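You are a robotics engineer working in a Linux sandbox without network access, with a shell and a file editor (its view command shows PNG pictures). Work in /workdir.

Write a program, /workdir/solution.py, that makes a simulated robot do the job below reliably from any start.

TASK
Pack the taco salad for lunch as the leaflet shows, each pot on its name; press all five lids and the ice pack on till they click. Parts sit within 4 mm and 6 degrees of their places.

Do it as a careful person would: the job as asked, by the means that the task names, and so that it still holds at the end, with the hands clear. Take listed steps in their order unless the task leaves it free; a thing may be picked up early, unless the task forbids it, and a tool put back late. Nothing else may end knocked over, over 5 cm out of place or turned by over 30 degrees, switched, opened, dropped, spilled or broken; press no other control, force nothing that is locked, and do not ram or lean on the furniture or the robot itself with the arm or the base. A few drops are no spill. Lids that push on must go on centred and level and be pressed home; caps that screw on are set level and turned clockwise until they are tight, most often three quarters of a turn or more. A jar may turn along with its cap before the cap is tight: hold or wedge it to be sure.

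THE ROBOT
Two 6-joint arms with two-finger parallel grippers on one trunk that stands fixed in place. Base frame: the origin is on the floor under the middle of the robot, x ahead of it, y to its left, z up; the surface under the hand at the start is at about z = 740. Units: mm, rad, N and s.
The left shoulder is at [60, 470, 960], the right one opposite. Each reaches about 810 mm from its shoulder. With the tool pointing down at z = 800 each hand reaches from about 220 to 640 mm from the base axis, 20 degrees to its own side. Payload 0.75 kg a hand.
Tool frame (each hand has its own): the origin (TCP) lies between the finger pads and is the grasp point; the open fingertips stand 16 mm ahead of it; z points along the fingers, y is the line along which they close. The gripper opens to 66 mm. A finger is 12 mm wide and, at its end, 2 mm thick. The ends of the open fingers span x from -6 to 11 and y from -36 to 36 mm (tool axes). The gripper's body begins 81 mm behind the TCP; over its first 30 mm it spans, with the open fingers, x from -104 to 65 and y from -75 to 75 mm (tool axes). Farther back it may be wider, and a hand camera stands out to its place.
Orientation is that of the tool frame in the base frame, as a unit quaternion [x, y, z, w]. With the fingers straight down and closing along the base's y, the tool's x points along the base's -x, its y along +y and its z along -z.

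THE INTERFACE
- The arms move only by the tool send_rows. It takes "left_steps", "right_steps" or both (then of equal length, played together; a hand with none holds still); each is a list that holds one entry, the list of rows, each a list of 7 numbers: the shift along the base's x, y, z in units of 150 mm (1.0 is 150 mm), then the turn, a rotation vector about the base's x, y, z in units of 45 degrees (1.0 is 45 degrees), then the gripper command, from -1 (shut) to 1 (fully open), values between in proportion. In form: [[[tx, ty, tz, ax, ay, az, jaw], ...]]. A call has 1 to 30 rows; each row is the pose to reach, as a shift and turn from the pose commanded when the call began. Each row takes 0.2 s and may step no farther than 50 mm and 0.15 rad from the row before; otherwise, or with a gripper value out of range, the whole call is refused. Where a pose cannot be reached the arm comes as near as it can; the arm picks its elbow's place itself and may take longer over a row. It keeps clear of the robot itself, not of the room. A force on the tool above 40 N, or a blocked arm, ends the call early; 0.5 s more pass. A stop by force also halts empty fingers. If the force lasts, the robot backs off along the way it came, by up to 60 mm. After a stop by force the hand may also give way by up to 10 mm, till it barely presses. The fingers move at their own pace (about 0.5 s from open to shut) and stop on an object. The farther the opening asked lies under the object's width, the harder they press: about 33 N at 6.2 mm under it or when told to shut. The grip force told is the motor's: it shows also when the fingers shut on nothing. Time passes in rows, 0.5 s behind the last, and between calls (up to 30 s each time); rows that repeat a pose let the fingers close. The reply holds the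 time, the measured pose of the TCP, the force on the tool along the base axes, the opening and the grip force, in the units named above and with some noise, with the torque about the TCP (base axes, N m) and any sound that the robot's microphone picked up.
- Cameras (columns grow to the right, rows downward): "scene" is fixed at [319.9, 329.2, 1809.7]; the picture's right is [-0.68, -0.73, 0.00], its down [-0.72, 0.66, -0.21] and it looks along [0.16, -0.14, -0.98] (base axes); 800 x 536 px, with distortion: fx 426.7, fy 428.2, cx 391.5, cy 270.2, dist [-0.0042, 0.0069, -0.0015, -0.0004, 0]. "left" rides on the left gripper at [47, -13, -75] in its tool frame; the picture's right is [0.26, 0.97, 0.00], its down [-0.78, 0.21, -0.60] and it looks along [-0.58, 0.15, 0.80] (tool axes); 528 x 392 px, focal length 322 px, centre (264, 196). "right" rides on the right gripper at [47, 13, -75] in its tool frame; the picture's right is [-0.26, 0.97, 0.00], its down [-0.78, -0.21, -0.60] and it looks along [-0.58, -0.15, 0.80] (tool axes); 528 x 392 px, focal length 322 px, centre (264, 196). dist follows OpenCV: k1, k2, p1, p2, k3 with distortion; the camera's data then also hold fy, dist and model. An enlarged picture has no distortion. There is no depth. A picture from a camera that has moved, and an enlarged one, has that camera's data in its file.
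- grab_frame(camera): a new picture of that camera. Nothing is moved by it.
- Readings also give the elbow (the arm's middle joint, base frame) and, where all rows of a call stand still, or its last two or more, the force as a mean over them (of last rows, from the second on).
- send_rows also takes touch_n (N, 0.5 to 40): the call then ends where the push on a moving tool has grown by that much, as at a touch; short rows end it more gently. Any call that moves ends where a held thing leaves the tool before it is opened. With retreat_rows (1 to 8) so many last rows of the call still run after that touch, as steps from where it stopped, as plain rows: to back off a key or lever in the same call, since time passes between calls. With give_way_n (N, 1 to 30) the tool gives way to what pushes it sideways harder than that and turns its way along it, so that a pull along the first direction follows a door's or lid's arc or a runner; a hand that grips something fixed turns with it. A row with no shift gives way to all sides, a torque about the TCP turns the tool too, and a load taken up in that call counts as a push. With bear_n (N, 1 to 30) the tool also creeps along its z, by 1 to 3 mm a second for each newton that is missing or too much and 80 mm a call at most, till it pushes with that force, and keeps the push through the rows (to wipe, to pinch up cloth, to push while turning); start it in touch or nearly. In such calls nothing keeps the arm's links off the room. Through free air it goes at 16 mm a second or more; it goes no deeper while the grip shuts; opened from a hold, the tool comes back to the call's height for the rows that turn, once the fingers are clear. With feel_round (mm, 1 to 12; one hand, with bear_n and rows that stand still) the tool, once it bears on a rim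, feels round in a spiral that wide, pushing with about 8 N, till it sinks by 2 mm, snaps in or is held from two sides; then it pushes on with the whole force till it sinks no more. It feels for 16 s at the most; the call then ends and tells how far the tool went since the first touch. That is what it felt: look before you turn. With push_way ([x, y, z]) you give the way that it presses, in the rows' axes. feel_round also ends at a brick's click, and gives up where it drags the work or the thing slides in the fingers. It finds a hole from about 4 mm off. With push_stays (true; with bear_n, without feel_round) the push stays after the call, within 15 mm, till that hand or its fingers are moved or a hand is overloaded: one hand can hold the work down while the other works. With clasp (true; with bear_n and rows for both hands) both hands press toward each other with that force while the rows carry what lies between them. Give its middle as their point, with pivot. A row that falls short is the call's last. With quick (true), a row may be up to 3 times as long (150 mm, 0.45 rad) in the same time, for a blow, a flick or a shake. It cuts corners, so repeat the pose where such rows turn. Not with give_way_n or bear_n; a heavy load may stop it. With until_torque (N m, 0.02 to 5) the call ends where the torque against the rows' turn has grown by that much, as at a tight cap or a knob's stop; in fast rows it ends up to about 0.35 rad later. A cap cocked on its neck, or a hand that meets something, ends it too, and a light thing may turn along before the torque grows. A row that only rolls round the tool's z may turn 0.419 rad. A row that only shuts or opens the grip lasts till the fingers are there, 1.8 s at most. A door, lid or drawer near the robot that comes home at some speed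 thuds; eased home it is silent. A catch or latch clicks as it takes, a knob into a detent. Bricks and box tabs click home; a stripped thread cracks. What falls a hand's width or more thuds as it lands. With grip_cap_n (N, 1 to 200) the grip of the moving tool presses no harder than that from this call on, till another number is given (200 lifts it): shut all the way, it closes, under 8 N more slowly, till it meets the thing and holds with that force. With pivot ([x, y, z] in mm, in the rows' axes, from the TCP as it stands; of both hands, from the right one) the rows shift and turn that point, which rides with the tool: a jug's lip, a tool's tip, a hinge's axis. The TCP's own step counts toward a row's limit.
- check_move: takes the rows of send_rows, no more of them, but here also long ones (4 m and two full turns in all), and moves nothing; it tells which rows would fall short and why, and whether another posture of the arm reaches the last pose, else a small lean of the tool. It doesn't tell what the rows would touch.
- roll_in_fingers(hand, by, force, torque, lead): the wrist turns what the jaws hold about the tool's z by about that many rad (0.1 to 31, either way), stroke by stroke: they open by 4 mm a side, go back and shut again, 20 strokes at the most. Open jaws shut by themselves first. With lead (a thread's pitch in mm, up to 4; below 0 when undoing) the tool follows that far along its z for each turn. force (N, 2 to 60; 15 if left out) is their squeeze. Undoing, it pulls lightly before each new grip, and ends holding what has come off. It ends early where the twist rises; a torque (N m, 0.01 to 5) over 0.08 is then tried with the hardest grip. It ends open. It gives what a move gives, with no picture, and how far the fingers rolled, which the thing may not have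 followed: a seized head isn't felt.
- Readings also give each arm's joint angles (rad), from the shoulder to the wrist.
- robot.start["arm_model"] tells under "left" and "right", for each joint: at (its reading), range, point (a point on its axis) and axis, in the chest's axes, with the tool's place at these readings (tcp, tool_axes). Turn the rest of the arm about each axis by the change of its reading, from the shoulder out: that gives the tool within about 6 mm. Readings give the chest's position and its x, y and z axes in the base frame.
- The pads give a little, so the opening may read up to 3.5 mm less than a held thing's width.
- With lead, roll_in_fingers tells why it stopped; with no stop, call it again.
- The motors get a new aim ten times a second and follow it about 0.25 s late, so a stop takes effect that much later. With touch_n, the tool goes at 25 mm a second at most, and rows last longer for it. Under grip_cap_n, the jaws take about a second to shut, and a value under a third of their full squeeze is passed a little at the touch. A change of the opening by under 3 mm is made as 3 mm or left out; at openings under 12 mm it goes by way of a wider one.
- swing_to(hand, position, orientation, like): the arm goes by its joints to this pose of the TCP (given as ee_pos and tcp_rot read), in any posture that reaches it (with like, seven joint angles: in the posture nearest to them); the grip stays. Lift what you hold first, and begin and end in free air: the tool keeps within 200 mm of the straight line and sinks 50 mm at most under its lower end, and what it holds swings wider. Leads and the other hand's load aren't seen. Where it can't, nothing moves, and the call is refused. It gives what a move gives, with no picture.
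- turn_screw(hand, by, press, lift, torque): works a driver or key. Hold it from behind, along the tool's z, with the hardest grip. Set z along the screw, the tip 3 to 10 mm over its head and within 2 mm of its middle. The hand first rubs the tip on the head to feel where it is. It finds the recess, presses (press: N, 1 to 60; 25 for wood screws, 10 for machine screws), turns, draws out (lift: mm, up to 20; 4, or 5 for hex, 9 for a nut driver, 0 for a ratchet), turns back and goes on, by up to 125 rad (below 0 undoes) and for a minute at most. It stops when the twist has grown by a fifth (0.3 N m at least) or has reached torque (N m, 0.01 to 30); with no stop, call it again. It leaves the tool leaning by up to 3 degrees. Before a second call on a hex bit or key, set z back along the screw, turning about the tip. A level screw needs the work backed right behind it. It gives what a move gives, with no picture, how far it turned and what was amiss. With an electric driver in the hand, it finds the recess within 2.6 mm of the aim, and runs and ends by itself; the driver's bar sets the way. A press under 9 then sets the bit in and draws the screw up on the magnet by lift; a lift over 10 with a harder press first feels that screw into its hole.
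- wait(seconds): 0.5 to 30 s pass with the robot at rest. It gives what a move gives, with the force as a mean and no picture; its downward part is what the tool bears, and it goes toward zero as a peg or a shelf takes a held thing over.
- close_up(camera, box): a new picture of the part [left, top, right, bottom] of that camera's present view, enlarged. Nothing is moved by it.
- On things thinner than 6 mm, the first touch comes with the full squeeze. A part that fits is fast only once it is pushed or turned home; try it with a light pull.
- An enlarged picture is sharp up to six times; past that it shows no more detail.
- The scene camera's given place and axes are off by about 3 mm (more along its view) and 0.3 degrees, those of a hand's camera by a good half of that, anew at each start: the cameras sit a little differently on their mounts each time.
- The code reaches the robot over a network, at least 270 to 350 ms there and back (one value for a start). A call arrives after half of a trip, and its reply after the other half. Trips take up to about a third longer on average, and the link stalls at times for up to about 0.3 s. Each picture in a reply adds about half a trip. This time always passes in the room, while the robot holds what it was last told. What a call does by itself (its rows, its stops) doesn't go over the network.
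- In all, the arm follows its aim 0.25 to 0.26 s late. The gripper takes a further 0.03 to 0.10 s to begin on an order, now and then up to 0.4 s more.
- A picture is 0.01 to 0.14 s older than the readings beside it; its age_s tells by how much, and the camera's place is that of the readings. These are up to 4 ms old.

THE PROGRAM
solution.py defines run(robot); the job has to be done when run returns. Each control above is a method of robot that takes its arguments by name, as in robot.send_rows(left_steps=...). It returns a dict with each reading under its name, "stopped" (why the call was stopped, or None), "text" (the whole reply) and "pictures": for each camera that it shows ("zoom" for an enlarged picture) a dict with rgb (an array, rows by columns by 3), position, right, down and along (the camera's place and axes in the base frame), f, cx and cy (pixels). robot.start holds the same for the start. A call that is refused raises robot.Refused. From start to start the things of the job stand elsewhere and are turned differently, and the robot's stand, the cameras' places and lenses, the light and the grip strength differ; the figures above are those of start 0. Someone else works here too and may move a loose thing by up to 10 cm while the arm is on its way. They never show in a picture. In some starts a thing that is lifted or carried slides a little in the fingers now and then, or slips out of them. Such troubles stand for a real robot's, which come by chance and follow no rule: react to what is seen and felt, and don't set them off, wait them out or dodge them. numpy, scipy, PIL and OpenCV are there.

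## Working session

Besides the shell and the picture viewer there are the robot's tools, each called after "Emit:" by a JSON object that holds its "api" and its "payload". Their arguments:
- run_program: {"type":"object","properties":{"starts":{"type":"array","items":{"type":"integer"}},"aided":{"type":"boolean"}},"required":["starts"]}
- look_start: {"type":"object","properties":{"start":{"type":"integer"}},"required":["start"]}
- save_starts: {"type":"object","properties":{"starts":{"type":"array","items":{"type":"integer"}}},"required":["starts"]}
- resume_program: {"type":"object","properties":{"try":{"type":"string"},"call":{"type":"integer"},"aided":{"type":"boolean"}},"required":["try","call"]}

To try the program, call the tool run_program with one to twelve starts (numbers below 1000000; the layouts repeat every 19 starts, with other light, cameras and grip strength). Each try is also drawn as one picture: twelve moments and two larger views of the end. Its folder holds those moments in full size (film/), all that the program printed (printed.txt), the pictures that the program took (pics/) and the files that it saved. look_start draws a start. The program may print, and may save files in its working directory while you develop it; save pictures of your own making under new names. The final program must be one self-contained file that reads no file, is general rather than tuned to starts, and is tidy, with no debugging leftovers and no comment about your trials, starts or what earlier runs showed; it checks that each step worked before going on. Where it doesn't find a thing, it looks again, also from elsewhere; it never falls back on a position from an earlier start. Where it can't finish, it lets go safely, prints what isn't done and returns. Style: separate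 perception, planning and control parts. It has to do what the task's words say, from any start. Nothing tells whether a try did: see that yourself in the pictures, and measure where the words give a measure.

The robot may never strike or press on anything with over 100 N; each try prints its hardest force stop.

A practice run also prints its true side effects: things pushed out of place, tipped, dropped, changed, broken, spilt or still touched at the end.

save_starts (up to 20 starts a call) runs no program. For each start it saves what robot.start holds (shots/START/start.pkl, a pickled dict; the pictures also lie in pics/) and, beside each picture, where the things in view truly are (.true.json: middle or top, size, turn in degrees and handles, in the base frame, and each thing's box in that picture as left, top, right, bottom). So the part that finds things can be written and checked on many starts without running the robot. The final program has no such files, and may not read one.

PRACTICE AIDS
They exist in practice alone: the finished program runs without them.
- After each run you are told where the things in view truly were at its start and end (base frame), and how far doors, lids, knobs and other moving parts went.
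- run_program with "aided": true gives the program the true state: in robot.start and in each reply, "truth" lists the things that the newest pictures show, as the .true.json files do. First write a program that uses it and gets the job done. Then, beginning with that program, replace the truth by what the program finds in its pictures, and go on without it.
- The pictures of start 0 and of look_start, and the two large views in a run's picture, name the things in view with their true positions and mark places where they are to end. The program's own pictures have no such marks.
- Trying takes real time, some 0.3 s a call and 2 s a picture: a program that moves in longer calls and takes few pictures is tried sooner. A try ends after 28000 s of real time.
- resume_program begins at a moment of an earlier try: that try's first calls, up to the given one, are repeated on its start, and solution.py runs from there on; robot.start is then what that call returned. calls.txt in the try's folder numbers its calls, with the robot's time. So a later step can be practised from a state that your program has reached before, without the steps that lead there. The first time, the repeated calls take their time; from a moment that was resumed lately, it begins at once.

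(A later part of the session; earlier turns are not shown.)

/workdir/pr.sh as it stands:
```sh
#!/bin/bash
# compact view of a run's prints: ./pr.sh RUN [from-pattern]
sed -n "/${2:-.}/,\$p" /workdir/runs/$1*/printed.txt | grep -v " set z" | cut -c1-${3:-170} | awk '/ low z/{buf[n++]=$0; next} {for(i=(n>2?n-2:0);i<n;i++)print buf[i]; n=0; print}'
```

View /workdir/runs/017_start32/film.png

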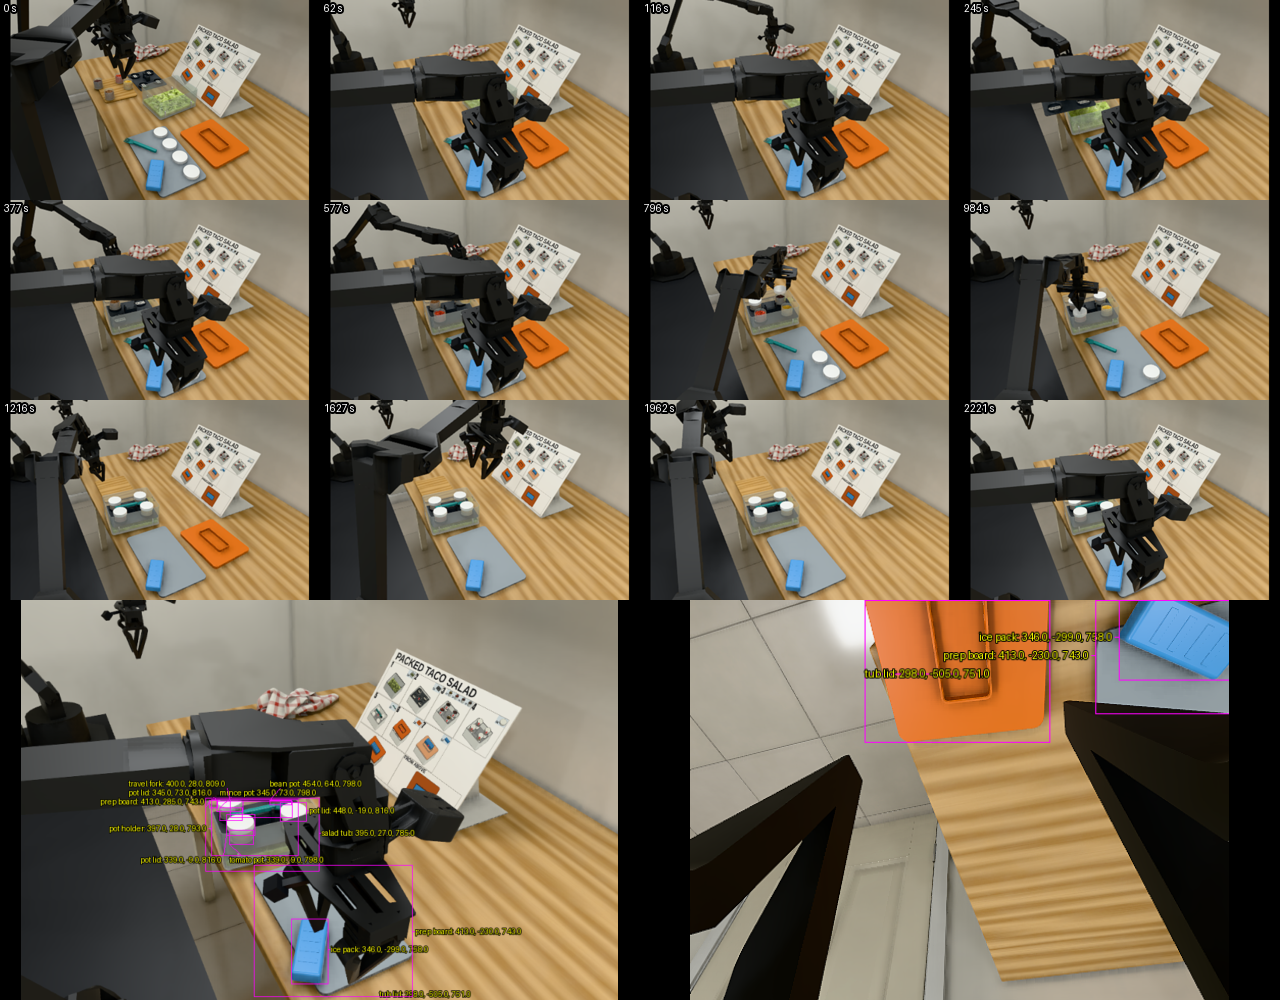

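```bash
cd /workdir && ./pr.sh 017_start16 "STEP #306" | head -130 | cut -c1-150
```

```text
STEP #306 t 627 press pot lid
   #308 see pot lid True *80/80 [-1.5  0.1 -1.8 -0.3  0.1  0.1] -> [370.5 95.8 809.0 y-27 t0.2]
   #310 see pot lid True *45/46 [ 0.1  0.6 -0.4  0.2  0.   0. ] -> [370.6 96.0 808.9 y-27 t0.2]
  #311 r shut -> 0.0
  #314 r low z 839.4 err [-0.2 -0.7 -1.1 -0.1 -0.2  0.1] F [ 3.1  4.5  0.2]
  #315 r low z 839.3 err [ 0.4  0.3  2.1  0.3 -0.3  0.1] F [-1.3 -3.2  2. ]
  #316 r push 6 off [-0.1 -0.6  4.1  0.1 -0.3  0. ] F [-0.5 -1.3  6. ]
  #317 r push 8 off [-0.1 -0.4  0.   0.1 -0.3  0. ] F [ 0.7  0.8  8.6]
  #318 r push 13 off [-0.1 -0.5 -0.2 -0.1 -0.2 -0. ] F [-0.6 -1.9 13.2]
  #319 r push 17 off [-0.  -0.6 -0.3  0.1 -0.3  0. ] F [  0.9   1.4  16.7]
   #320 TEXT heard: snap
  #320 r push 21 off [-0.  -0.9 -0.9 -0.1 -0.2 -0. ] F [  3.7   5.6  17.8]
  #321 r push 1 off [ 0.1  0.  -0.6  0.1 -0.3  0. ] F [-1.1 -1.8  3. ]
STEP #323 t 659 inspect pot lid
   #325 see holder True *171/186 171/186 170/186 [ 0.3 -0.9  0.5  0.1 -0.1 -0.2] -> [332.4 37.7 772.7 y-87 t0.3]
   #325 see pot lid True *78/78 [-0.4  0.  -0.2 -0.   0.   0. ] -> [370.7 95.1 808.1 y-27 t0.2]
  #325 MISFIT inspect pot lid side 0.5 height -1.1 turn 0.0
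STEP #325 t 663 carry pot lid
 PLAN pot lid [401.2 -185.2 745.3 y-0 t0.1] right cost 3.6 lean 12 pt (0, 0, 7) head 45 stop False cpu 0.6
   #328 see pot lid True *76/77 [ 1.3 -0.8 -0.9  0.  -0.1  0.1] -> [401.7 -185.5 744.3 y0 t0.0]
   #331 see pot lid True *73/74 [ 0.   0.3 -0.2  0.1 -0.  -0.6] -> [401.7 -185.5 744.2 y-0 t0.0]
  #336 r low z 770.3 err [-0.7 -0.5  0.7  0.2 -0.  -0.1] F [ 0.4 -1.9 -0.4]
  #337 r low z 763.3 err [-0.4 -0.1 -0.3 -0.   0.2 -0.2] F [-0.1  0.3 -0.2]
  #338 r shut -> 52.7
   #340 see pot lid(held) True *52/57 54/57 [-0.  -0.3  0.3  0.  -0.1  0. ] -> [401.2 -186.3 769.5 y-0 t0.0]
   #344 see pot lid(held) True *54/57 [-0.3 -0.3  0.5 -0.2  0.3  0. ] -> [203.9 32.1 852.2 y-11 t0.3]
   #344 see holder True *193/212 193/212 193/212 [ 1.   0.5 -0.4  0.1  0.   0. ] -> [332.7 38.2 772.7 y-87 t0.3]
   #344 see tomato pot True *51/52 [ 0.3  0.  -0.1  0.  -0.  -0. ] -> [287.9 90.3 775.6 y64 t0.3]
   #347 see pot lid(held) True *54/57 [-0.2 -0.2  0.3 -0.   0.3  0. ] -> [286.2 92.0 827.4 y-12 t0.5]
   #347 see holder True *68/76 68/76 68/76 [-0.2 -1.6  1.8 -0.2  0.2 -0.1] -> [332.5 37.7 772.7 y-87 t0.3]
   #347 see tomato pot None 0/0  -> [287.8 89.9 775.7 y64 t0.3]
  #353 r low z 827.1 err [-0.4  0.1 -0.8  0.   0.1  0.1] F [-0.6 -2.6  0.5]
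  #354 r low z 826.7 err [ 0.3  0.8  1.9  0.2  0.  -0.1] F [-1.4  0.2  0.9]
  #355 r push 6 off [ 0.6  0.9  1.6  0.2  0.  -0. ] F [-1.4 -4.5  7.6]
   #356 see pot lid(held) True *54/57 [ 0.1 -0.  -0.1 -0.1  0.2  0. ] -> [288.3 90.6 807.9 y-11 t0.4]
  #356 MISFIT insert pot lid side 1.1 height -1.3 turn 0.1
  #357 r push 0 off [ 0.1  0.2  0.2  0.  -0.1 -0. ] F [-1.6 -3.6  3.8]
STEP #361 t 733 inspect pot lid
   #363 see holder True *232/277 233/277 231/277 [ 0.8  1.2 -1.5  0.1 -0.2 -0.2] -> [332.8 38.2 772.7 y-87 t0.3]
   #363 see pot lid True *76/76 [-0.7 -0.9  0.6 -0.3  0.2  0. ] -> [288.3 90.8 808.3 y-12 t0.2]
  #363 MISFIT inspect pot lid side 0.5 height -0.9 turn 0.1
STEP #363 t 737 press pot lid
   #365 see pot lid True *78/78 [-0.4 -0.4 -1.2 -0.4  0.2  0. ] -> [287.8 90.3 808.9 y-12 t0.2]
   #367 see pot lid True *51/52 [ 0.4  0.1 -0.6 -0.   0.1 -0. ] -> [287.9 90.3 808.8 y-12 t0.2]
  #368 r shut -> 0.0
  #371 r low z 838.6 err [-0.2  0.5 -1.6  0.3 -0.4  0. ] F [ 2.4  4.1  0.3]
  #372 r low z 838.5 err [ 0.1  1.2  2.1  0.6 -0.2 -0.1] F [-0.5  0.2  3.5]
  #373 r push 6 off [ 0.1  1.1  4.2  0.7 -0.2 -0.1] F [  2.2   5.3  12.1]
  #374 r push 8 off [ 0.2  1.1  0.2  0.8 -0.2 -0.1] F [  1.6   3.2  13.6]
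  #375 r push 13 off [ 0.1  0.6  0.4  0.7 -0.4 -0.1] F [  1.6   3.5  16.4]
  #376 r push 17 off [ 0.   0.5  0.4  0.7 -0.2 -0.2] F [-1.3 -3.7 18.2]
  #377 r push 21 off [ 0.2  0.2  0.3  0.6 -0.2 -0.2] F [-1.2 -3.7 20.1]
   #378 TEXT heard: snap
  #378 r push 25 off [ 0.5 -0.3 -0.6  0.1 -0.1 -0.2] F [  0.5   0.7  23.5]
  #379 r push 1 off [ 0.8  0.6 -0.8  0.3 -0.2  0. ] F [-1.4 -3.9  6.9]
STEP #381 t 770 inspect pot lid
   #383 see holder True *203/275 203/275 202/277 [ 2.6  1.8 -1.4  0.3 -0.2 -0.3] -> [333.9 38.9 772.7 y-87 t0.3]
   #383 see pot lid True *76/76 [-0.9 -0.8 -0.1  0.   0.1  0.1] -> [288.8 90.8 807.8 y-12 t0.3]
  #383 MISFIT inspect pot lid side 0.4 height -1.2 turn 0.0
STEP #383 t 773 carry pot lid
 PLAN pot lid [406.2 -257.3 745.1 y-0 t0.1] right cost 5.3 lean 6 pt (0, 0, 7) head 60 stop False cpu 0.8
   #385 see pot lid True *75/75 [ 0.5 -0.5 -0.   0.   0.1 -0.1] -> [406.4 -257.4 744.8 y0 t0.1]
   #388 see pot lid True *68/68 [ 0.2 -0.1 -0.1  0.1  0.   0. ] -> [406.4 -257.5 744.8 y0 t0.1]
  #391 r low z 768.2 err [-0.  -1.3 -1.1 -0.2  0.1  0. ] F [ 0.  -0.1 -0.4]
  #392 r low z 762.5 err [-0.4 -1.  -1.  -0.2  0.3 -0. ] F [-0.4 -0.2  0.5]
  #393 r shut -> 52.0
   #395 see pot lid(held) True *52/54 [ 0.5  0.4  0.5 -0.1  0.1  0. ] -> [408.8 -257.0 770.5 y0 t0.1]
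   #400 see pot lid(held) True *49/54 36/52 37/53 [-0.1 -0.1  0.2  0.3  0.1  0. ] -> [296.0 27.2 853.4 y-87 t0.3]
   #400 see holder True 92/140 93/141 *103/141 [-1.9  0.   2.   0.6  0.7  0.5] -> [332.0 38.9 774.5 y-87 t1.0]
   #400 see beans pot True *44/47 [-0.2  0.1  0.3 -0.2 -0.1 -0. ] -> [377.3 -13.6 776.2 y-27 t0.9]
   #403 see pot lid(held) True *38/54 40/54 40/54 [-0.1 -0.   0.1  0.1  0.2  0. ] -> [377.7 -13.8 825.3 y-86 t0.9]
   #403 see holder None 14/14  -> [331.9 39.0 774.5 y-87 t0.9]
  #409 r low z 828.7 err [-0.6 -0.8  1.1 -0.3  0.2 -0. ] F [-3.2 -5.1 -0.4]
  #410 r low z 826.9 err [-0.2  0.1  2.7  0.  -0.  -0. ] F [ 0.1 -0.4  2.3]
  #411 r push 6 off [ 0.   0.2  2.6 -0.1 -0.1 -0. ] F [-1.5 -2.5  6.3]
   #412 see pot lid(held) True *50/54 49/54 49/54 [ 0.1 -0.2 -0.2 -0.2 -0.1 -0. ] -> [377.7 -13.9 809.3 y-87 t0.7]
  #412 MISFIT insert pot lid side 0.1 height -0.4 turn 0.3
  #413 r push 0 off [ 0.   0.   0.1  0.   0.1  0. ] F [-3.3 -5.1  2.8]
STEP #417 t 842 inspect pot lid
   #420 see holder True *145/173 145/173 141/172 [ 0.1 -1.6 -0.9 -0.2 -0.4 -0.7] -> [332.0 37.8 774.0 y-87 t0.7]
   #420 see pot lid True *75/76 [ 0.4  1.6  0.3 -0.5 -0.3  0. ] -> [377.3 -14.0 809.6 y-87 t0.1]
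  #420 MISFIT inspect pot lid side 1.4 height 0.1 turn 0.6
STEP #420 t 848 press pot lid
   #422 see pot lid True *72/73 [ 0.7  1.2 -0.4 -0.3  0.   0.1] -> [377.3 -14.1 809.6 y-87 t0.6]
   #424 see pot lid True *63/68 64/68 [ 0.1  0.2 -0.8  0.2  0.3  0. ] -> [377.4 -14.1 809.3 y-87 t0.7]
  #425 r shut -> 0.0
  #429 r low z 841.2 err [-0.3  0.2  2.   0.2 -0.   0.1] F [ 1.2  2.4  0.5]
  #430 r push 6 off [-0.7 -1.   5.  -0.2  0.2  0.1] F [-2.2 -2.9  4.3]
  #431 r low z 838.4 err [-0.1  0.8  2.7  0.1 -0.1  0.1] F [-1.6 -1.  -0.1]
  #432 r push 6 off [-0.1  0.6  4.8  0.1 -0.1  0.1] F [-0.9 -1.   5.7]
  #433 r push 8 off [ 0.1  0.8  0.7  0.2 -0.1  0. ] F [  2.2   3.5  12. ]
  #434 r push 13 off [-0.1  0.8  0.7  0.3  0.  -0.1] F [-1.5 -2.4 13. ]
  #435 r push 17 off [ 0.1  0.7  0.6  0.3  0.  -0.1] F [-0.  -0.2 16.6]
   #436 TEXT heard: snap
  #436 r push 21 off [ 0.2  0.2 -0.1  0.3  0.3 -0.1] F [-2.  -3.5 18.5]
  #437 r push 1 off [ 0.4  1.2 -0.1  0.   0.5 -0.2] F [-5.1 -7.   4.2]
STEP #439 t 882 inspect pot lid
   #441 see holder True *146/178 148/178 148/179 [-0.1 -0.9 -0.4 -0.  -0.2 -0.3] -> [332.1 37.9 773.7 y-87 t0.7]
   #441 see pot lid True *74/76 [ 0.6  1.5  0.2 -0.3 -0.3  0.1] -> [377.4 -13.7 808.6 y-87 t0.3]
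  #441 MISFIT inspect pot lid side 1.3 height -0.6 turn 0.2
STEP #441 t 885 carry pot lid
 PLAN pot lid [419.4 -332.8 745.1 y-0 t0.1] right cost 5.2 lean 6 pt (0, 0, 7) head 90 stop False cpu 0.6
   #443 see pot lid True *75/75 [ 1.   0.7  0.5 -0.  -0.1 -0.1] -> [419.6 -332.4 745.7 y-2 t0.1]
   #446 see pot lid True *67/68 [-0.   0.3 -0.5 -0.1  0.1 -0. ] -> [419.5 -332.4 745.4 y-2 t0.2]
  #450 r low z 770.2 err [ 0.6 -0.4  0.2 -0.1 -0.2 -0.1] F [-0.9 -0.7 -0.3]
  #451 r low z 764.1 err [-0.3 -0.  -0.1  0.1 -0.2 -0.1] F [ 2.   0.6  0.1]
  #452 r shut -> 52.7
   #454 see pot lid(held) True *48/55 48/55 48/55 [ 0.3  0.2 -0.  -0.1 -0.1  0. ] -> [418.8 -332.2 772.7 y-2 t0.2]
   #458 see pot lid(held) True 33/55 35/52 *38/54 [-1.5  0.8 -3.6  9.1 10.7 -0. ] -> [362.7 -80.1 849.5 y48 t13.5]
   #458 see holder True *180/207 181/208 186/207 [ 0.7 -0.7 -0.1 -0.6 -0.5  0. ] -> [332.4 37.9 773.5 y-87 t0.4]
   #458 see cheese pot True *43/49 43/49 44/50 [-0.5 -0.  -0.1  0.1  0.  -0. ] -> [292.7 -18.9 776.2 y-102 t0.4]
   #461 see pot lid(held) True *40/54 39/54 38/52 [ 0.1 -0.8 -0.2 -0.7  0.1 -0.2] -> [290.6 -19.4 824.2 y47 t0.5]
   #461 see holder True *71/85 72/87 72/87 [ 1.3  0.8 -0.6 -0.5  0.2  0.4] -> [332.5 38.1 773.4 y-87 t0.3]
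   #461 see cheese pot None 0/0  -> [292.8 -18.7 776.2 y-102 t0.3]
  #467 r low z 836.1 err [ 2.5  0.4  1.   0.3 -0.2 -0.1] F [ 0.4  0.   1.6]
  #468 r low z 834.5 err [ 2.1  0.3  2.5  0.3 -0.2 -0.2] F [ 0.6  2.6  5.8]
  #469 r push 6 off [ 1.8 -0.5  5.8  0.1 -0.2 -0.2] F [-1.  -3.   9.2]
   #470 see pot lid(held) True 42/52 *46/52 46/52 [-0.7  0.5  3.9  2.1  1.3 -0. ] -> [294.0 -18.6 815.8 y48 t2.6]
  #470 MISFIT insert pot lid side 1.1 height 6.6 turn 2.4
   #472 see pot lid(held) True *46/52 45/52 46/52 [ 0.1 -0.1  0.5  0.1 -0.1  0. ] -> [295.2 -17.5 825.0 y48 t2.7]
   #472 see holder True *76/93 76/93 75/93 [ 0.4  0.5 -0.6 -0.3  0.2  0.2] -> [332.8 38.4 773.3 y-87 t0.2]
   #472 see cheese pot None 0/0  -> [293.4 -18.5 776.1 y-102 t0.2]
  #477 r low z 836.1 err [-0.2  0.5  2.9  0.2 -0.2 -0. ] F [-1.5 -3.8 -0.4]
  #478 r push 6 off [-0.7 -1.2  8.6 -0.3  0.  -0.1] F [ 0.1 -0.2  1.6]
  #479 r low z 828.3 err [-0.5 -0.6 -0.1 -0.3  0.   0. ] F [-2.  -2.6 -0.2]
  #480 r low z 827.4 err [ 0.8  1.   3.2  0.1 -0.1 -0.1] F [-1.2 -2.8  3.2]
  #481 r push 6 off [ 1.   0.3  2.4  0.1 -0.2 -0.3] F [-0.1 -0.9  8. ]
  #482 r low z 826.6 err [ 0.9  0.5  2.4 -0.  -0.1 -0.1] F [-1.  -2.8  4.4]
  #483 r push 6 off [ 1.1  0.3  2.3  0.  -0.1 -0.3] F [-0.6 -2.   7.6]
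   #484 see pot lid(held) True 44/52 *47/52 47/52 [-0.1  0.3  0.4  0.5  0.6  0. ] -> [294.4 -18.0 809.4 y48 t0.9]
```

```bash
cd /workdir && ./pr.sh 017_start32 | head -70 | cut -c1-150; echo ......; ./pr.sh 017_start32 "carry fork" | head -90 | cut -c1-150
```

```text
STEP #4 t 5 take_stock
   #9 find tub lid True 316/372 [614.9 -247.9 740.0 y95 t0.0]
   #9 find holder False 32/273 34/278 17/282 19/281 29/285 29/288 3/252 3/242
   #9 find tub False 37/126 37/126 12/162 12/162 3/96 3/96 5/140 5/140
   #9 find pot lid False 17/62 13/58 11/68 14/54
   #9 find pot lid False 17/62 13/58 11/68 14/54
   #9 find pot lid False 17/62 13/58 11/68 14/54
   #9 find pot lid False 17/62 13/58 11/68 14/54
   #9 find ice pack True 79/90 [345.4 -297.7 743.8 y56 t0.5]
   #9 find fork False 32/90 23/90 21/90 23/90 42/90 24/90
   #9 find mince pot False 6/82 17/102 9/103 27/103
   #9 find beans pot False 19/58 24/102 24/79 26/41
   #9 find tomato pot False 19/103 17/103 16/87 14/103
   #9 find cheese pot False 15/102 6/82
   #9 find grey board False 11/107 11/107 6/71 6/71 0/75 0/75 3/49 3/49
   #9 find wooden board False 42/84 42/84 46/90 46/90 30/44 30/44 29/84 29/84
   #15 find holder True 297/304 [596.4 308.2 740.0 y-88 t0.0]
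   #15 find tub False 20/105 20/105 47/135 47/135 16/108 16/108
   #15 find pot lid False 24/83 13/56 23/73 18/45
   #15 find pot lid False 24/83 13/56 23/73 18/45
   #15 find pot lid False 24/83 13/56 23/73 18/45
   #15 find pot lid False 24/83 13/56 23/73 18/45
   #15 find fork False 
   #15 find mince pot False 18/94 8/77 14/82 15/81
   #15 find beans pot True 84/88 [343.4 332.6 745.8 y-1 t0.3]
   #15 find tomato pot True 100/100 [457.6 339.5 745.3 y-1 t0.6]
   #15 find cheese pot True 99/100 [476.9 264.3 744.9 y-1 t0.6]
   #15 find grey board False 0/55 0/55 9/48 9/48 2/42 2/42 2/62 2/62
   #15 find wooden board False 50/81 50/81 38/69 38/69 33/46 33/46 24/31 24/31
   #23 find tub False 23/110 23/110 32/130 32/130
   #23 find pot lid True 75/78 [458.1 -271.5 745.3 y-0 t0.2]
   #23 find pot lid True 74/79 [458.6 -342.9 745.5 y-0 t0.2]
   #23 find pot lid True 52/56 [459.4 -199.0 744.8 y0 t0.1]
   #23 find pot lid False 24/70 8/63 14/71 17/76
   #23 find fork True 57/59 [362.4 -154.4 745.3 y124 t0.1]
   #23 find mince pot False 26/95 10/48 13/102 14/101
   #23 find grey board False 0/89 0/89 38/52 38/52 1/66 1/66 15/32 15/32
   #23 find wooden board False 29/50 29/50
   #32 find tub True 107/118 [591.8 46.1 739.9 y7 t0.0]
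   #32 find pot lid False 13/51 21/66 14/53 13/57
   #32 find mince pot True 80/80 [359.4 208.1 746.3 y-0 t0.3]
   #32 find grey board False 0/67 0/67 2/62 2/62 12/66 12/66
   #32 find wooden board True 29/32 [193.5 97.4 740.0 y91 t0.0]
   #42 find pot lid True 74/79 [461.1 -129.9 745.3 y0 t0.0]
   #42 find grey board True 65/67 [416.2 -238.1 740.0 y90 t0.0]
STEP #42 t 74 calibrate
   #44 see tub lid True *236/245 [ 1.1 -4.  -1.5 -0.2  0.4 -0.1] -> [616.1 -249.5 740.0 y94 t0.0]
   #44 see tub lid True *236/245 [ 0.   0.  -0.1 -0.   0.1 -0. ] -> [616.3 -249.5 740.0 y94 t0.0]
   #46 see tub lid True *186/197 [ 0.2  0.4  0.5 -0.1  0.1 -0.1] -> [616.2 -249.2 740.0 y94 t0.0]
   #46 see tub lid True *186/197 [-0.  -0.   0.2 -0.1  0.1 -0.1] -> [616.2 -249.1 740.0 y94 t0.0]
   #49 see tub lid True *222/227 [ 1.  -0.5  0.4  0.1  0.1 -0.1] -> [616.8 -249.0 740.0 y94 t0.0]
   #49 see tub lid True *222/227 [ 0.  -0.   0.1  0.1  0.1 -0. ] -> [616.8 -249.0 740.0 y94 t0.0]
   #51 see tub lid True *280/283 [ 0.7 -0.  -2.5 -0.1 -0.   0. ] -> [618.4 -248.2 740.0 y94 t0.0]
   #51 see tub lid True *280/283 [ 0.4  0.1 -0.5  0.  -0.1  0. ] -> [618.7 -248.2 740.0 y94 t0.0]
STEP #51 t 104 calibrate
   #55 see holder True *241/245 [ 0.8 -6.7  6.5 -0.6 -0.1  0. ] -> [592.2 298.1 740.1 y-90 t0.0]
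   #55 see holder True *241/245 [-0.4  0.   1.  -0.1 -0.  -0. ] -> [592.0 297.8 740.2 y-90 t0.0]
   #57 see holder True *223/224 [ 0.9 -0.8  0.5 -0.  -0.   0.1] -> [592.9 298.0 740.2 y-90 t0.0]
   #57 see holder True *223/224 [-0.  -0.1  0.2 -0.  -0.   0. ] -> [592.9 298.0 740.2 y-90 t0.0]
   #60 see holder True *240/243 [-0.4  0.3  0.9  0.  -0.  -0.1] -> [592.6 298.1 740.2 y-90 t0.0]
   #60 see holder True *240/243 [-0.1  0.1  0.4  0.  -0.  -0. ] -> [592.6 298.1 740.2 y-90 t0.0]
   #62 see holder True *261/267 [-0.6 -2.2  0.5  0.  -0.2  0.1] -> [591.4 296.1 740.2 y-90 t0.0]
   #62 see holder True *260/266 [-0.1 -0.2  0.1  0.1 -0.1  0.1] -> [591.4 295.9 740.2 y-90 t0.0]
STEP #62 t 136 draw_tub_near
 TUB [586.8 39.5 739.8 y5 t0.0] -> [389.5 20.3 739.8 y-7 t0.0]
   #65 see tub True *99/101 [-1.8  1.8 -0.6 -0.1 -0.  -0.1] -> [585.0 39.9 739.8 y5 t0.0]
   #68 see tub True *37/38 [-0.1  0.8 -1.1  0.  -0.   0.1] -> [585.3 39.8 739.8 y5 t0.0]
  #72 l low z 831.1 err [ 0.9 -0.3  1.6 -0.  -0.1  0. ] F [ 1.3 -0.7  0.2]
  #73 l low z 829.1 err [ 0.1  0.6 -0.5  0.2 -0.1  0.1] F [ 2.4 -1.4 -0.3]
  #74 l shut -> 2.6
......
STEP #535 t 1106 carry fork
 PLAN fork [361.0 -149.8 745.5 y125 t0.1] right cost 5.5 lean 12 pt (-8, 0, 7) head 125 stop False cpu 0.1
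   #538 see fork True *90/90 [-0.6 -0.1  1.7 -1.6  0.2 -0.4] -> [360.6 -150.1 746.7 y124 t1.0]
   #541 see fork True *75/76 [-0.5  0.7 -1.5 -0.3  0.  -0.1] -> [360.4 -149.7 745.7 y124 t1.2]
  #548 r low z 765.9 err [ 0.4  0.3  1.2  0.2 -0.1 -0. ] F [ 0.2 -0.2  0.6]
  #549 r low z 765.4 err [ 0.3  0.2  0.7  0.2 -0.1 -0.1] F [ 1.5  0.6  0.4]
  #550 r shut -> 11.1
   #552 see fork(held) True *21/21 [ 0.3  0.3 -1.2  0.5  0.   0.1] -> [360.8 -149.6 771.6 y124 t0.7]
   #557 see fork(held) True *23/23 [ 0.  -0.5 -1.2 -0.2 -0.2 -0. ] -> [282.9 32.8 851.0 y-5 t0.7]
   #557 see holder True *68/88 68/88 69/87 [ 0.9 -0.8 -0.   0.3 -0.3 -0.2] -> [396.0 24.0 773.3 y-5 t0.0]
   #560 see fork(held) True *23/23 [ 0.  -0.4 -1.2 -0.2 -0.2 -0.1] -> [394.0 24.2 821.2 y-5 t0.5]
   #560 see holder True *76/78 [ 0.8 -0.2 -0.6 -0.2 -0.5  0.3] -> [396.3 23.9 773.3 y-5 t0.0]
  #567 r low z 832.4 err [ 0.2  1.   2.6  0.5 -0.2  0.1] F [-2.1 -4.2  0.6]
  #568 r low z 831.7 err [ 0.1 -0.   3.2  0.3  0.   0. ] F [-2.7 -4.  -0.1]
  #569 r push 6 off [-2.3 -2.6  3.3  0.   0.3 -0.3] F [ 0.8  2.6  1.5]
  #570 r low z 823.6 err [-0.2 -0.4  2.8  0.4 -0.1  0.1] F [-3.  -5.5  0.1]
  #571 r push 6 off [-0.1 -0.9  1.5  0.5 -0.2  0.1] F [  2.9   5.4  10.1]
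  #572 r low z 825.4 err [ 0.9  0.6  4.6  0.6 -0.2  0.1] F [ 1.5  2.4  0.6]
  #573 r push 6 off [ 0.1 -0.7  1.3  0.3  0.1  0. ] F [ 1.2  2.3  7.3]
  #574 r low z 822.2 err [ 1.4  1.2  1.4  0.3 -0.3  0. ] F [ 3.1  2.9  1.9]
  #575 r push 6 off [ 1.5  0.9  1.5  0.6 -0.5  0.1] F [ 3.2  5.5  9.9]
   #576 see fork(held) True *23/23 [-0.1 -0.1 -0.7 -0.1  0.2  0.1] -> [398.9 24.9 801.7 y-5 t0.8]
  #576 MISFIT insert fork side 2.0 height -1.4 turn 0.7
  #577 r push 0 off [-0.   0.1 -0.1  0.1 -0.   0.1] F [ 2.3  4.1  6.9]
STEP #581 t 1204 inspect fork
   #583 see holder True *283/300 [ 0.   1.4 -0.5  0.   0.2  0.1] -> [396.4 24.9 773.3 y-5 t0.0]
   #583 see fork True *62/82 62/82 63/82 [-1.6 -0.   1.4 -1.6  0.7 -0.2] -> [398.3 26.5 801.6 y-5 t0.2]
  #583 MISFIT inspect fork side 1.9 height -1.6 turn 0.2
STEP #583 t 1209 carry tub lid
 PLAN tub lid [617.0 -249.2 740.1 y95 t0.0] right cost 2.4 lean 18 pt (0, 0, 17) head 95 stop False cpu 0.0
   #585 see tub True *68/90 69/90 [ 0.9 -1.5 -1.5 -0.2 -0.1 -1.2] -> [395.7 24.2 739.6 y-6 t0.0]
   #587 see tub True *50/52 [ 2.6  1.4 -2.9 -0.   0.   0.7] -> [397.7 25.4 739.4 y-6 t0.0]
   #590 see tub lid True *164/168 [ 0.2  0.7  0.1 -0.  -0.2 -0.1] -> [616.9 -249.2 740.2 y95 t0.0]
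   #593 see tub lid True *116/117 [ 0.5  0.8 -0.4 -0.1 -0.1 -0. ] -> [617.0 -249.0 740.2 y95 t0.0]
  #595 r low z 774.2 err [-0.5 -0.2 -1.9  0.   0.1  0.1] F [-0.2  1.  -0.3]
  #596 r low z 770.5 err [-1.2 -1.2 -0.   0.3 -0.1 -0. ] F [ 4.5  0.9  0.6]
  #598 r shut -> 52.5
   #600 see tub lid(held) True *104/104 [ 0.5  0.4 -0.1 -0.1 -0.4 -0.2] -> [614.5 -250.6 758.7 y94 t0.3]
   #605 see tub lid(held) True *93/103 94/104 94/105 [ 0.3 -0.2 -0.2  0.  -0.  -0. ] -> [294.0 36.5 857.6 y-6 t0.4]
   #605 see tub True 14/31 *30/32 [15.6 -5.8  1.  -0.1 -0.1  5. ] -> [412.5 18.9 739.5 y-1 t0.0]
   #608 see tub lid(held) True *94/105 92/105 93/105 [ 0.8 -0.3 -0.4 -0.1  0.1 -0.1] -> [411.4 19.0 837.5 y-1 t0.2]
   #608 see tub None 0/0  -> [412.5 18.9 739.5 y-1 t0.0]
  #613 r low z 864.4 err [ 1.2 -0.5  4.2  0.1 -0.1 -0.2] F [-4.8 -7.5 -1.1]
  #614 r push 6 off [ 1.6 -0.8 14.9  0.1 -0.2 -0.3] F [ 0.5 -0.3  6. ]
   #615 see tub lid(held) True 91/106 *92/106 92/106 [-0.8  0.2 -4.   0.4 -0.   0.3] -> [413.4 18.3 829.3 y-1 t0.5]
  #615 MISFIT insert tub lid side 1.1 height 8.6 turn 0.5
   #617 see tub lid(held) True *92/105 92/105 90/105 [ 0.3  0.  -0.1  0.1  0.6 -0.2] -> [415.0 20.7 840.3 y-1 t0.8]
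   #617 see tub None 0/0  -> [412.5 18.9 739.5 y-1 t0.0]
  #622 r low z 864.2 err [ 0.3  0.6  3.2  0.2 -0.3  0.2] F [ 0.9  1.5  1.6]
  #623 r push 6 off [-0.1  0.2 11.2  0.  -0.1  0. ] F [-2.2 -4.7  5.7]
   #624 see tub lid(held) True *95/106 96/106 95/106 [-0.  -0.  -0.   0.2 -0.   0.1] -> [412.4 19.2 829.4 y-1 t0.2]
  #624 MISFIT insert tub lid side 0.3 height 8.4 turn 0.2
   #626 see tub lid(held) True *93/105 95/105 95/107 [ 0.8 -0.2 -0.3  0.1  0.3 -0.2] -> [412.2 18.7 835.5 y-1 t0.3]
   #626 see tub None 0/0  -> [412.5 18.9 739.5 y-1 t0.0]
  #631 r low z 864.1 err [ 0.7  1.9  1.3  0.4 -0.4  0.3] F [ 4.9  8.   3. ]
  #632 r low z 863.9 err [ 0.5  1.5  3.6  0.2 -0.3  0.3] F [-1.  -1.4  1.4]
  #633 r push 6 off [ 0.5  1.4 11.1  0.2 -0.4  0.3] F [  2.4   4.8  10.3]
   #634 see tub lid(held) True *91/105 91/105 92/107 [ 0.5 -0.3 -0.4 -0.1  0.5 -0. ] -> [415.1 20.4 829.3 y-1 t0.3]
  #634 MISFIT insert tub lid side 3.0 height 8.4 turn 0.4
   #636 see tub lid(held) True *92/105 93/105 93/105 [ 0.5 -0.2 -0.2  0.1  0.4 -0.1] -> [414.7 20.1 835.1 y-0 t0.1]
   #636 see tub None 0/0  -> [412.5 18.9 739.5 y-1 t0.0]
  #640 r low z 863.6 err [ 0.1 -0.3  1.3  0.2 -0.1 -0.2] F [ 2.4  4.7  4.8]
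  #641 r low z 863.6 err [ 0.7  0.1  3.6  0.2 -0.2 -0. ] F [-1.8 -2.4  1.4]
  #642 r push 6 off [ 0.8 -0.1 10.8  0.2 -0.3 -0.1] F [ 0.   0.5  9.7]
   #643 see tub lid(held) True *91/105 92/105 92/105 [ 0.1 -0.2 -0.3  0.   0.2  0.2] -> [411.7 18.9 828.9 y-1 t0.4]
  #643 MISFIT insert tub lid side 0.8 height 8.1 turn 0.4
   #647 see tub lid(held) True *93/105 93/105 93/105 [ 0.3 -0.2 -0.3  0.   0.4  0. ] -> [308.8 18.2 854.3 y-1 t0.1]
   #647 see tub True *29/31 [ 5.2 -3.8  1.2 -0.1 -0.2  0.5] -> [417.4 15.4 739.5 y-0 t0.0]
   #650 see tub lid(held) True *94/106 95/105 95/105 [ 0.2 -0.1 -0.2  0.1  0.5 -0.1] -> [416.2 16.6 835.4 y-0 t0.4]
   #650 see tub None 0/0  -> [417.4 15.4 739.5 y-0 t0.0]
  #655 r low z 863.6 err [ 0.4  0.1  3.   0.  -0.2  0.1] F [ 1.7  2.4  1.6]
  #656 r push 6 off [ 0.7  0.  10.3  0.1 -0.3 -0.1] F [ 0.1 -0.6  8.2]
   #657 see tub lid(held) True *93/106 92/106 93/106 [ 0.3 -0.2 -0.4  0.3  0.8  0.1] -> [419.2 17.0 828.5 y-1 t0.3]
  #657 MISFIT insert tub lid side 2.4 height 7.6 turn 0.3
   #659 see tub lid(held) True *86/106 88/106 88/106 [ 0.5 -0.2 -0.4  0.3  0.5  0.1] -> [418.9 17.5 838.8 y-0 t0.2]
   #659 see tub None 0/0  -> [417.4 15.4 739.5 y-0 t0.0]
  #665 r low z 863.4 err [-0.6  0.4  0.6  0.1 -0.2  0. ] F [-0.7 -0.9  1.5]
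  #666 r low z 863.3 err [-0.5  1.9  3.3  0.3 -0.1  0.5] F [ 2.2  2.5  3.5]
  #667 r push 6 off [-0.4  1.8 10.3  0.3 -0.3  0.5] F [  2.1   3.8  10.5]
   #668 see tub lid(held) True *92/106 91/104 93/107 [ 0.3 -0.3 -0.5  0.2  0.7  0.2] -> [416.3 15.9 828.5 y0 t0.4]
  #668 MISFIT insert tub lid side 1.1 height 7.7 turn 0.6
   #670 see tub lid(held) True 89/106 *93/106 97/106 [ 0.7 -0.  -0.   0.4  1.  -0.1] -> [417.5 17.9 838.5 y0 t1.0]
   #670 see tub None 0/0  -> [417.4 15.4 739.5 y-0 t0.0]
  #675 r low z 863.2 err [ 0.8  0.   2.2  0.3 -0.4  0.1] F [ 2.6  5.1  1.2]
  #676 r low z 863.3 err [ 0.5  0.2  3.5  0.3 -0.2 -0.2] F [ 0.6  1.1 -0.2]
  #677 r push 6 off [ 0.5  0.2 10.5  0.3 -0.2 -0.3] F [-1.7 -3.6  7.1]
   #678 see tub lid(held) True *94/106 93/106 95/106 [-0.2 -0.3 -0.2  0.1  0.8  0.1] -> [416.9 17.3 828.6 y-1 t0.5]
  #678 MISFIT insert tub lid side 2.0 height 8.0 turn 0.6
   #680 see tub lid(held) True *87/107 88/107 86/107 [ 0.1 -0.2 -0.1  0.1  0.2  0. ] -> [417.0 18.1 838.6 y-1 t0.6]
   #680 see tub None 0/0  -> [417.4 15.4 739.5 y-0 t0.0]
```

```bash
cd /workdir && ./pr.sh 017_start32 "#7[4-9][0-9] " | grep -v "low z\|push\|held" | head -70 | cut -c1-150; ./r v.py 017_32 583 585 587 605 647 600 cols=3
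```

```text
  #746 MISFIT insert tub lid side 3.9 height 7.5 turn 0.2
   #748 see tub None 0/0  -> [419.3 15.1 739.5 y0 t0.0]
  #756 MISFIT insert tub lid side 3.9 height 7.5 turn 0.2
Trouble: the tub lid does not go into its seat
STEP #757 t 1526 take_stock
STEP #760 t 1534 take_stock
   #769 see tub lid False 65/319 67/321  -> [325.2 -478.6 1012.5 y-1 t0.0]
   #769 see holder False 61/523 269/519 68/516  -> [418.2 14.5 773.5 y1 t0.0]
   #769 see ice pack True *82/90 82/90 82/90 [ 2.1  5.6 -6.7  1.6  0.5 -0.2] -> [347.6 -297.4 742.9 y56 t1.6]
   #769 see grey board True *48/85 48/85 [ 0.5 -0.5  1.3 -0.3 -0.4 -0.1] -> [413.1 -231.7 739.9 y90 t0.0]
   #769 see wooden board True 36/45 *36/46 [  7.   14.5   5.3   0.4   0.2   0.8] -> [200.4 111.0 740.0 y91 t0.0]
   #769 find tub lid False 
   #769 find tub False 38/433 32/432 24/412 23/392 12/333 8/339 49/561 53/562
   #777 see tub lid None 0/0  -> [325.2 -478.6 1012.5 y-1 t0.0]
   #777 see holder None 0/0  -> [418.2 14.0 773.5 y1 t0.0]
   #777 find tub lid False 
   #777 find tub False 20/376 15/381 17/404 16/407
   #789 see tub lid None 0/0  -> [325.2 -478.6 1012.5 y-1 t0.0]
   #789 see holder None 0/0  -> [418.2 14.0 773.5 y1 t0.0]
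   #789 find tub lid False 
   #789 find tub False 28/383 31/379
   #800 see tub lid None 0/0  -> [325.2 -478.6 1012.5 y-1 t0.0]
   #800 see holder True 309/377 *308/377 306/378 [-21.7   9.9  -1.    0.6  -0.1  -6. ] -> [396.0 21.1 773.4 y-5 t0.1]
   #800 find tub lid False 27/130 27/130 22/151 22/151
   #814 see tub lid None 0/0  -> [325.2 -478.6 1012.5 y-1 t0.0]
   #814 find tub lid False 48/171 48/171
   #826 see tub lid None 0/0  -> [325.2 -478.6 1012.5 y-1 t0.0]
   #826 find tub lid False 
   #835 see tub lid None 1/11  -> [325.2 -478.6 1012.5 y-1 t0.0]
   #835 find tub lid False 
   #846 see tub lid None 0/0  -> [325.2 -478.6 1012.5 y-1 t0.0]
   #846 find tub lid False 23/130 23/130
   #858 see tub lid None 0/0  -> [325.2 -478.6 1012.5 y-1 t0.0]
   #858 find tub lid False 25/71 25/71
STEP #858 t 1721 carry tub lid
 PLAN tub lid [325.2 -478.6 1012.5 y-1 t0.0] right cost 1.3 lean 18 pt (0, 0, 17) head -1 stop False cpu 0.0
   #862 see tub True *81/86 [-2.6  2.7  1.2 -0.3  0.1  1. ] -> [396.8 23.0 739.5 y-5 t0.0]
   #865 see tub True *53/54 [ 2.7  2.3 -2.6  0.3  0.   0.1] -> [398.5 24.4 739.4 y-5 t0.0]
   #870 see tub lid False 50/177 49/172  -> [325.2 -478.6 1012.5 y-1 t0.0]
Trouble: the tub lid is not seen where it should be
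STEP #870 t 1756 take_stock
   #880 see tub lid False 56/312 57/306  -> [325.2 -478.6 1012.5 y-1 t0.0]
   #880 see holder False 260/519 260/519 259/519  -> [396.8 23.0 773.5 y-5 t0.1]
   #880 see ice pack True *82/90 82/90 82/90 [ 1.7  4.5 -5.8  0.7  0.5 -0.1] -> [347.4 -298.6 741.8 y56 t2.0]
   #880 see grey board True *50/86 50/86 [ 0.5 -0.6 -0.4 -0.4 -0.4  0. ] -> [412.9 -232.7 739.9 y90 t0.0]
   #880 see wooden board True *32/44 33/44 [ 0.2 -0.6  2.4  0.3  0.1  0. ] -> [200.6 111.8 740.0 y91 t0.0]
   #880 find tub lid False 
   #880 find tub False 31/438 33/440 39/431 38/431 49/560 56/562 20/284 21/312
   #888 see tub lid None 0/0  -> [325.2 -478.6 1012.5 y-1 t0.0]
   #888 see holder None 0/0  -> [396.8 23.0 773.5 y-5 t0.1]
   #888 find tub lid False 
   #888 find tub False 23/376 35/378 27/419 20/410
   #900 see tub lid None 0/0  -> [325.2 -478.6 1012.5 y-1 t0.0]
   #900 see holder None 0/0  -> [396.8 23.0 773.5 y-5 t0.1]
   #900 find tub lid False 
   #900 find tub False 34/383 33/381
   #911 see tub lid None 0/0  -> [325.2 -478.6 1012.5 y-1 t0.0]
   #911 see holder True *316/377 316/377 316/377 [ 0.4  1.8 -1.1  0.5 -0.1 -0.2] -> [396.6 23.5 773.5 y-5 t0.1]
   #911 find tub lid False 29/129 29/129
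   #925 see tub lid None 0/0  -> [325.2 -478.6 1012.5 y-1 t0.0]
   #925 find tub lid False 
   #938 see tub lid None 0/0  -> [325.2 -478.6 1012.5 y-1 t0.0]
   #938 find tub lid False 
   #948 see tub lid None 1/11  -> [325.2 -478.6 1012.5 y-1 t0.0]
   #948 find tub lid False 
   #959 see tub lid None 0/0  -> [325.2 -478.6 1012.5 y-1 t0.0]
   #959 find tub lid False 27/133 27/133
   #972 see tub lid None 0/0  -> [325.2 -478.6 1012.5 y-1 t0.0]
   #972 find tub lid False 
STEP #972 t 1951 carry tub lid
```

View /workdir/tmp/sheet.png

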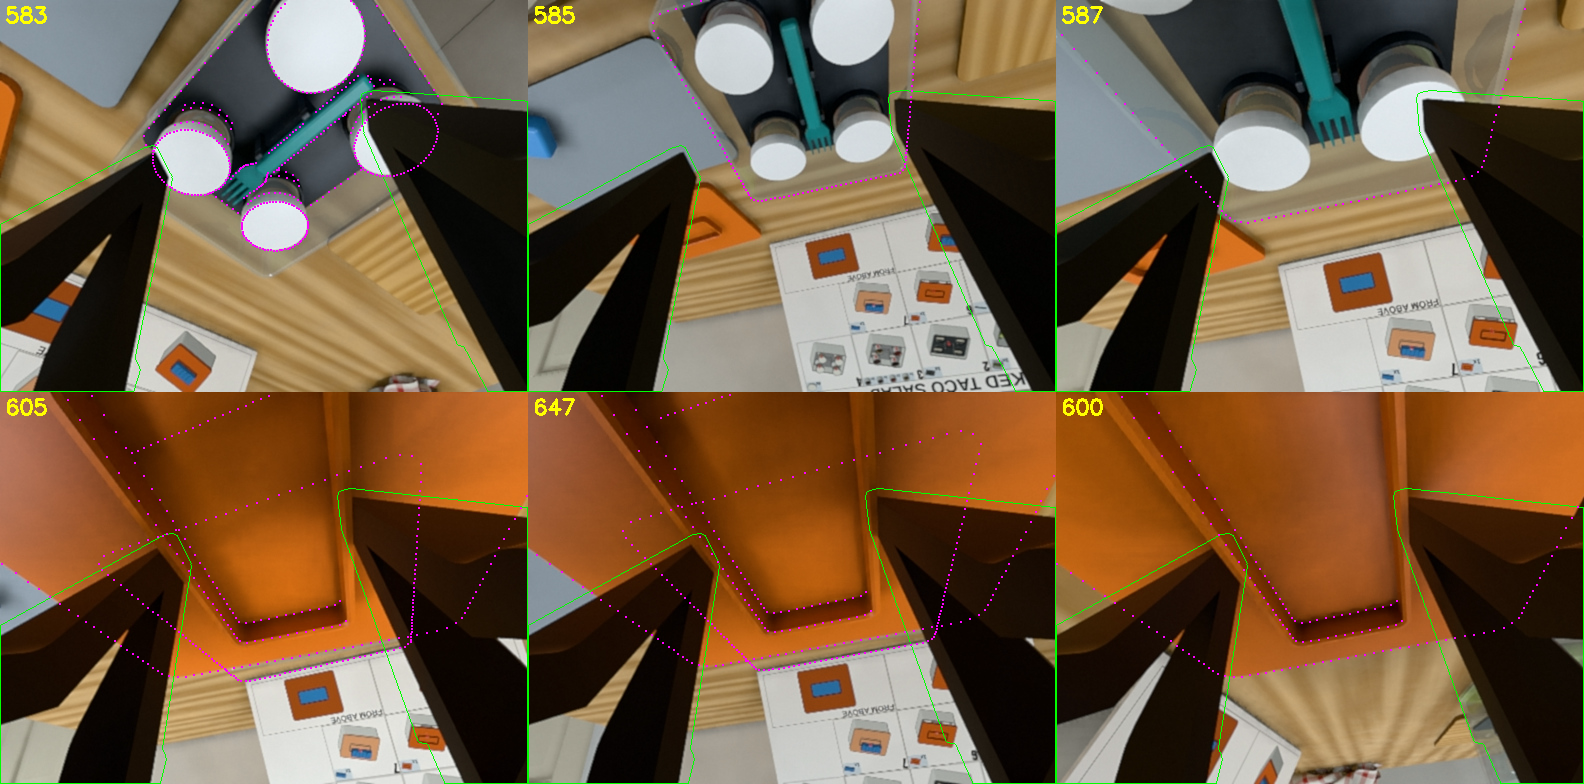

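```bash
cd /workdir && grep -n -A8 "does not go into" runs/017_start32/printed.txt | cut -c1-250; sed -n 755,765p runs/017_start32/calls.txt | cut -c1-300; grep -n "Trouble\|TEXT" runs/017_start*/printed.txt | grep -v snap | cut -c1-220; ./pr.sh 017_start4 | grep "PLAN\|MISFIT\|False\|TUB" | cut -c1-150
```

```text
675:Trouble: the tub lid does not go into its seat
676-STEP #757 t 1526 take_stock
677-   #760 TEXT heard: thud | stopped in row 5 (right hand): the held thing left the tool; the commanded pose is now the measured one
678-Trouble: the right arm stopped: stopped in row 5 (right hand): the held thing left the tool; the commanded pose is now the measured one
679-STEP #760 t 1534 take_stock
680-   #769 see tub lid False 65/319 67/321  -> [325.2 -478.6 1012.5 y-1 t0.0]
681-   #769 see holder False 61/523 269/519 68/516  -> [418.2 14.5 773.5 y1 t0.0]
682-   #769 see ice pack True *82/90 82/90 82/90 [ 2.1  5.6 -6.7  1.6  0.5 -0.2] -> [347.6 -297.4 742.9 y56 t1.6]
683-   #769 see grey board True *48/85 48/85 [ 0.5 -0.5  1.3 -0.3 -0.4 -0.1] -> [413.1 -231.7 739.9 y90 t0.0]
755 1523.3 s send_rows
756 1523.6 s grab_frame
757 1525.8 s send_rows
758 1527.7 s send_rows
759 1531.8 s send_rows
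760 1534.2 s send_rows
761 1536.3 s send_rows
762 1538.3 s send_rows
763 1541.0 s send_rows
764 1542.2 s swing_to
765 1542.5 s grab_frame
runs/017_start16/printed.txt:441:Trouble: the fork is not seen where it should be
runs/017_start16/printed.txt:467:Trouble: the fork is not seen where it should be
runs/017_start16/printed.txt:494:Trouble: the fork is not seen where it should be
runs/017_start16/printed.txt:516:Trouble: the fork is not seen where it should be
runs/017_start16/printed.txt:541:Trouble: the fork is not seen where it should be
runs/017_start32/printed.txt:675:Trouble: the tub lid does not go into its seat
runs/017_start32/printed.txt:677:   #760 TEXT heard: thud | stopped in row 5 (right hand): the held thing left the tool; the commanded pose is now the measured one
runs/017_start32/printed.txt:678:Trouble: the right arm stopped: stopped in row 5 (right hand): the held thing left the tool; the commanded pose is now the measured one
runs/017_start32/printed.txt:713:Trouble: the tub lid is not seen where it should be
runs/017_start32/printed.txt:748:Trouble: the tub lid is not seen where it should be
runs/017_start32/printed.txt:783:Trouble: the tub lid is not seen where it should be
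runs/017_start4/printed.txt:456:Trouble: the fork is not seen where it should be
runs/017_start4/printed.txt:479:Trouble: the fork is not seen where it should be
runs/017_start4/printed.txt:503:Trouble: the fork is not seen where it should be
runs/017_start4/printed.txt:527:Trouble: the fork is not seen where it should be
runs/017_start4/printed.txt:552:Trouble: the fork is not seen where it should be
 TUB [477.8 58.6 740.0 y92 t0.0] -> [344.5 47.4 740.0 y92 t0.0]
 PLAN holder [560.5 334.3 739.9 y69 t0.0] left cost 0.6 lean 0 pt (0, 0, 26) head 69 stop False cpu 0.0
  #85 MISFIT insert holder side 4.6 height 50.8 turn 6.5
  #94 MISFIT insert holder side 1.6 height 56.8 turn 0.4
  #103 MISFIT insert holder side 2.8 height 56.8 turn 0.5
  #124 MISFIT insert holder side 2.4 height 1.3 turn 0.2
  #131 MISFIT inspect holder side 1.2 height 1.6 turn 0.2
 PLAN mince pot [305.9 192.1 745.1 y0 t0.2] left cost 1.2 lean 12 pt (0, 0, 34) head -60 stop False cpu 0.5
  #160 MISFIT insert mince pot side 1.0 height 0.8 turn 0.4
  #168 MISFIT inspect mince pot side 0.5 height 0.9 turn 0.5
 PLAN beans pot [290.1 338.6 744.9 y0 t0.3] left cost 0.6 lean 12 pt (0, 0, 34) head -30 stop False cpu 0.3
  #201 MISFIT insert beans pot side 1.5 height 0.5 turn 0.4
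  #208 MISFIT inspect beans pot side 0.6 height 0.5 turn 0.4
 PLAN tomato pot [368.6 327.7 744.7 y0 t0.2] left cost 1.5 lean 6 pt (0, 0, 34) head -30 stop False cpu 0.4
  #239 MISFIT insert tomato pot side 1.2 height 0.5 turn 0.3
  #247 MISFIT inspect tomato pot side 1.0 height 0.7 turn 0.2
 PLAN cheese pot [391.0 224.2 744.9 y0 t0.4] left cost 1.1 lean 12 pt (0, 0, 34) head -45 stop False cpu 0.5
  #278 MISFIT insert cheese pot side 3.6 height -4.1 turn 0.7
  #286 MISFIT inspect cheese pot side 2.9 height -3.6 turn 0.7
 PLAN pot lid [393.9 -95.1 745.0 y0 t0.3] right cost 8.3 lean 24 pt (0, 0, 7) head 120 stop False cpu 4.3
  #322 MISFIT insert pot lid side 1.2 height -0.2 turn 0.2
  #328 MISFIT inspect pot lid side 1.2 height -0.3 turn 0.2
  #347 MISFIT inspect pot lid side 1.1 height -1.0 turn 0.2
 PLAN pot lid [398.1 -178.7 744.6 y0 t0.1] right cost 9.0 lean 12 pt (0, 0, 7) head 45 stop False cpu 5.6
  #377 MISFIT insert pot lid side 2.1 height 0.2 turn 0.3
  #383 MISFIT inspect pot lid side 0.2 height 0.5 turn 0.7
  #408 MISFIT inspect pot lid side 0.6 height -1.1 turn 0.0
 PLAN pot lid [410.3 -266.9 744.7 y0 t0.2] right cost 7.5 lean 6 pt (0, 0, 7) head -30 stop False cpu 0.7
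  #436 MISFIT insert pot lid side 0.6 height 0.2 turn 0.1
  #444 MISFIT inspect pot lid side 1.5 height 0.7 turn 0.4
  #461 MISFIT inspect pot lid side 0.7 height -0.9 turn 0.2
 PLAN pot lid [406.1 -339.0 744.9 y0 t0.2] right cost 5.7 lean 6 pt (0, 0, 7) head -60 stop False cpu 0.6
  #491 MISFIT insert pot lid side 1.6 height -0.7 turn 0.5
  #498 MISFIT inspect pot lid side 1.4 height 0.5 turn 0.9
  #517 MISFIT inspect pot lid side 0.7 height -0.9 turn 0.2
 PLAN fork [303.2 -155.4 745.1 y120 t0.5] right cost 7.9 lean 6 pt (-8, 0, 7) head -61 stop False cpu 0.1
 PLAN fork [304.4 -154.7 746.9 y119 t0.0] right cost 3.0 lean 6 pt (-8, 0, 7) head -61 stop False cpu 0.1
 PLAN fork [303.3 -154.2 744.5 y119 t0.0] right cost 11.0 lean 6 pt (-8, 0, 7) head -61 stop False cpu 12.0
 PLAN fork [300.9 -154.2 743.9 y119 t0.0] right cost 14.7 lean 6 pt (-8, 0, 7) head -61 stop False cpu 12.4
 PLAN fork [298.4 -154.5 743.5 y119 t0.0] right cost 17.2 lean 6 pt (-8, 0, 7) head -61 stop False cpu 12.8
```

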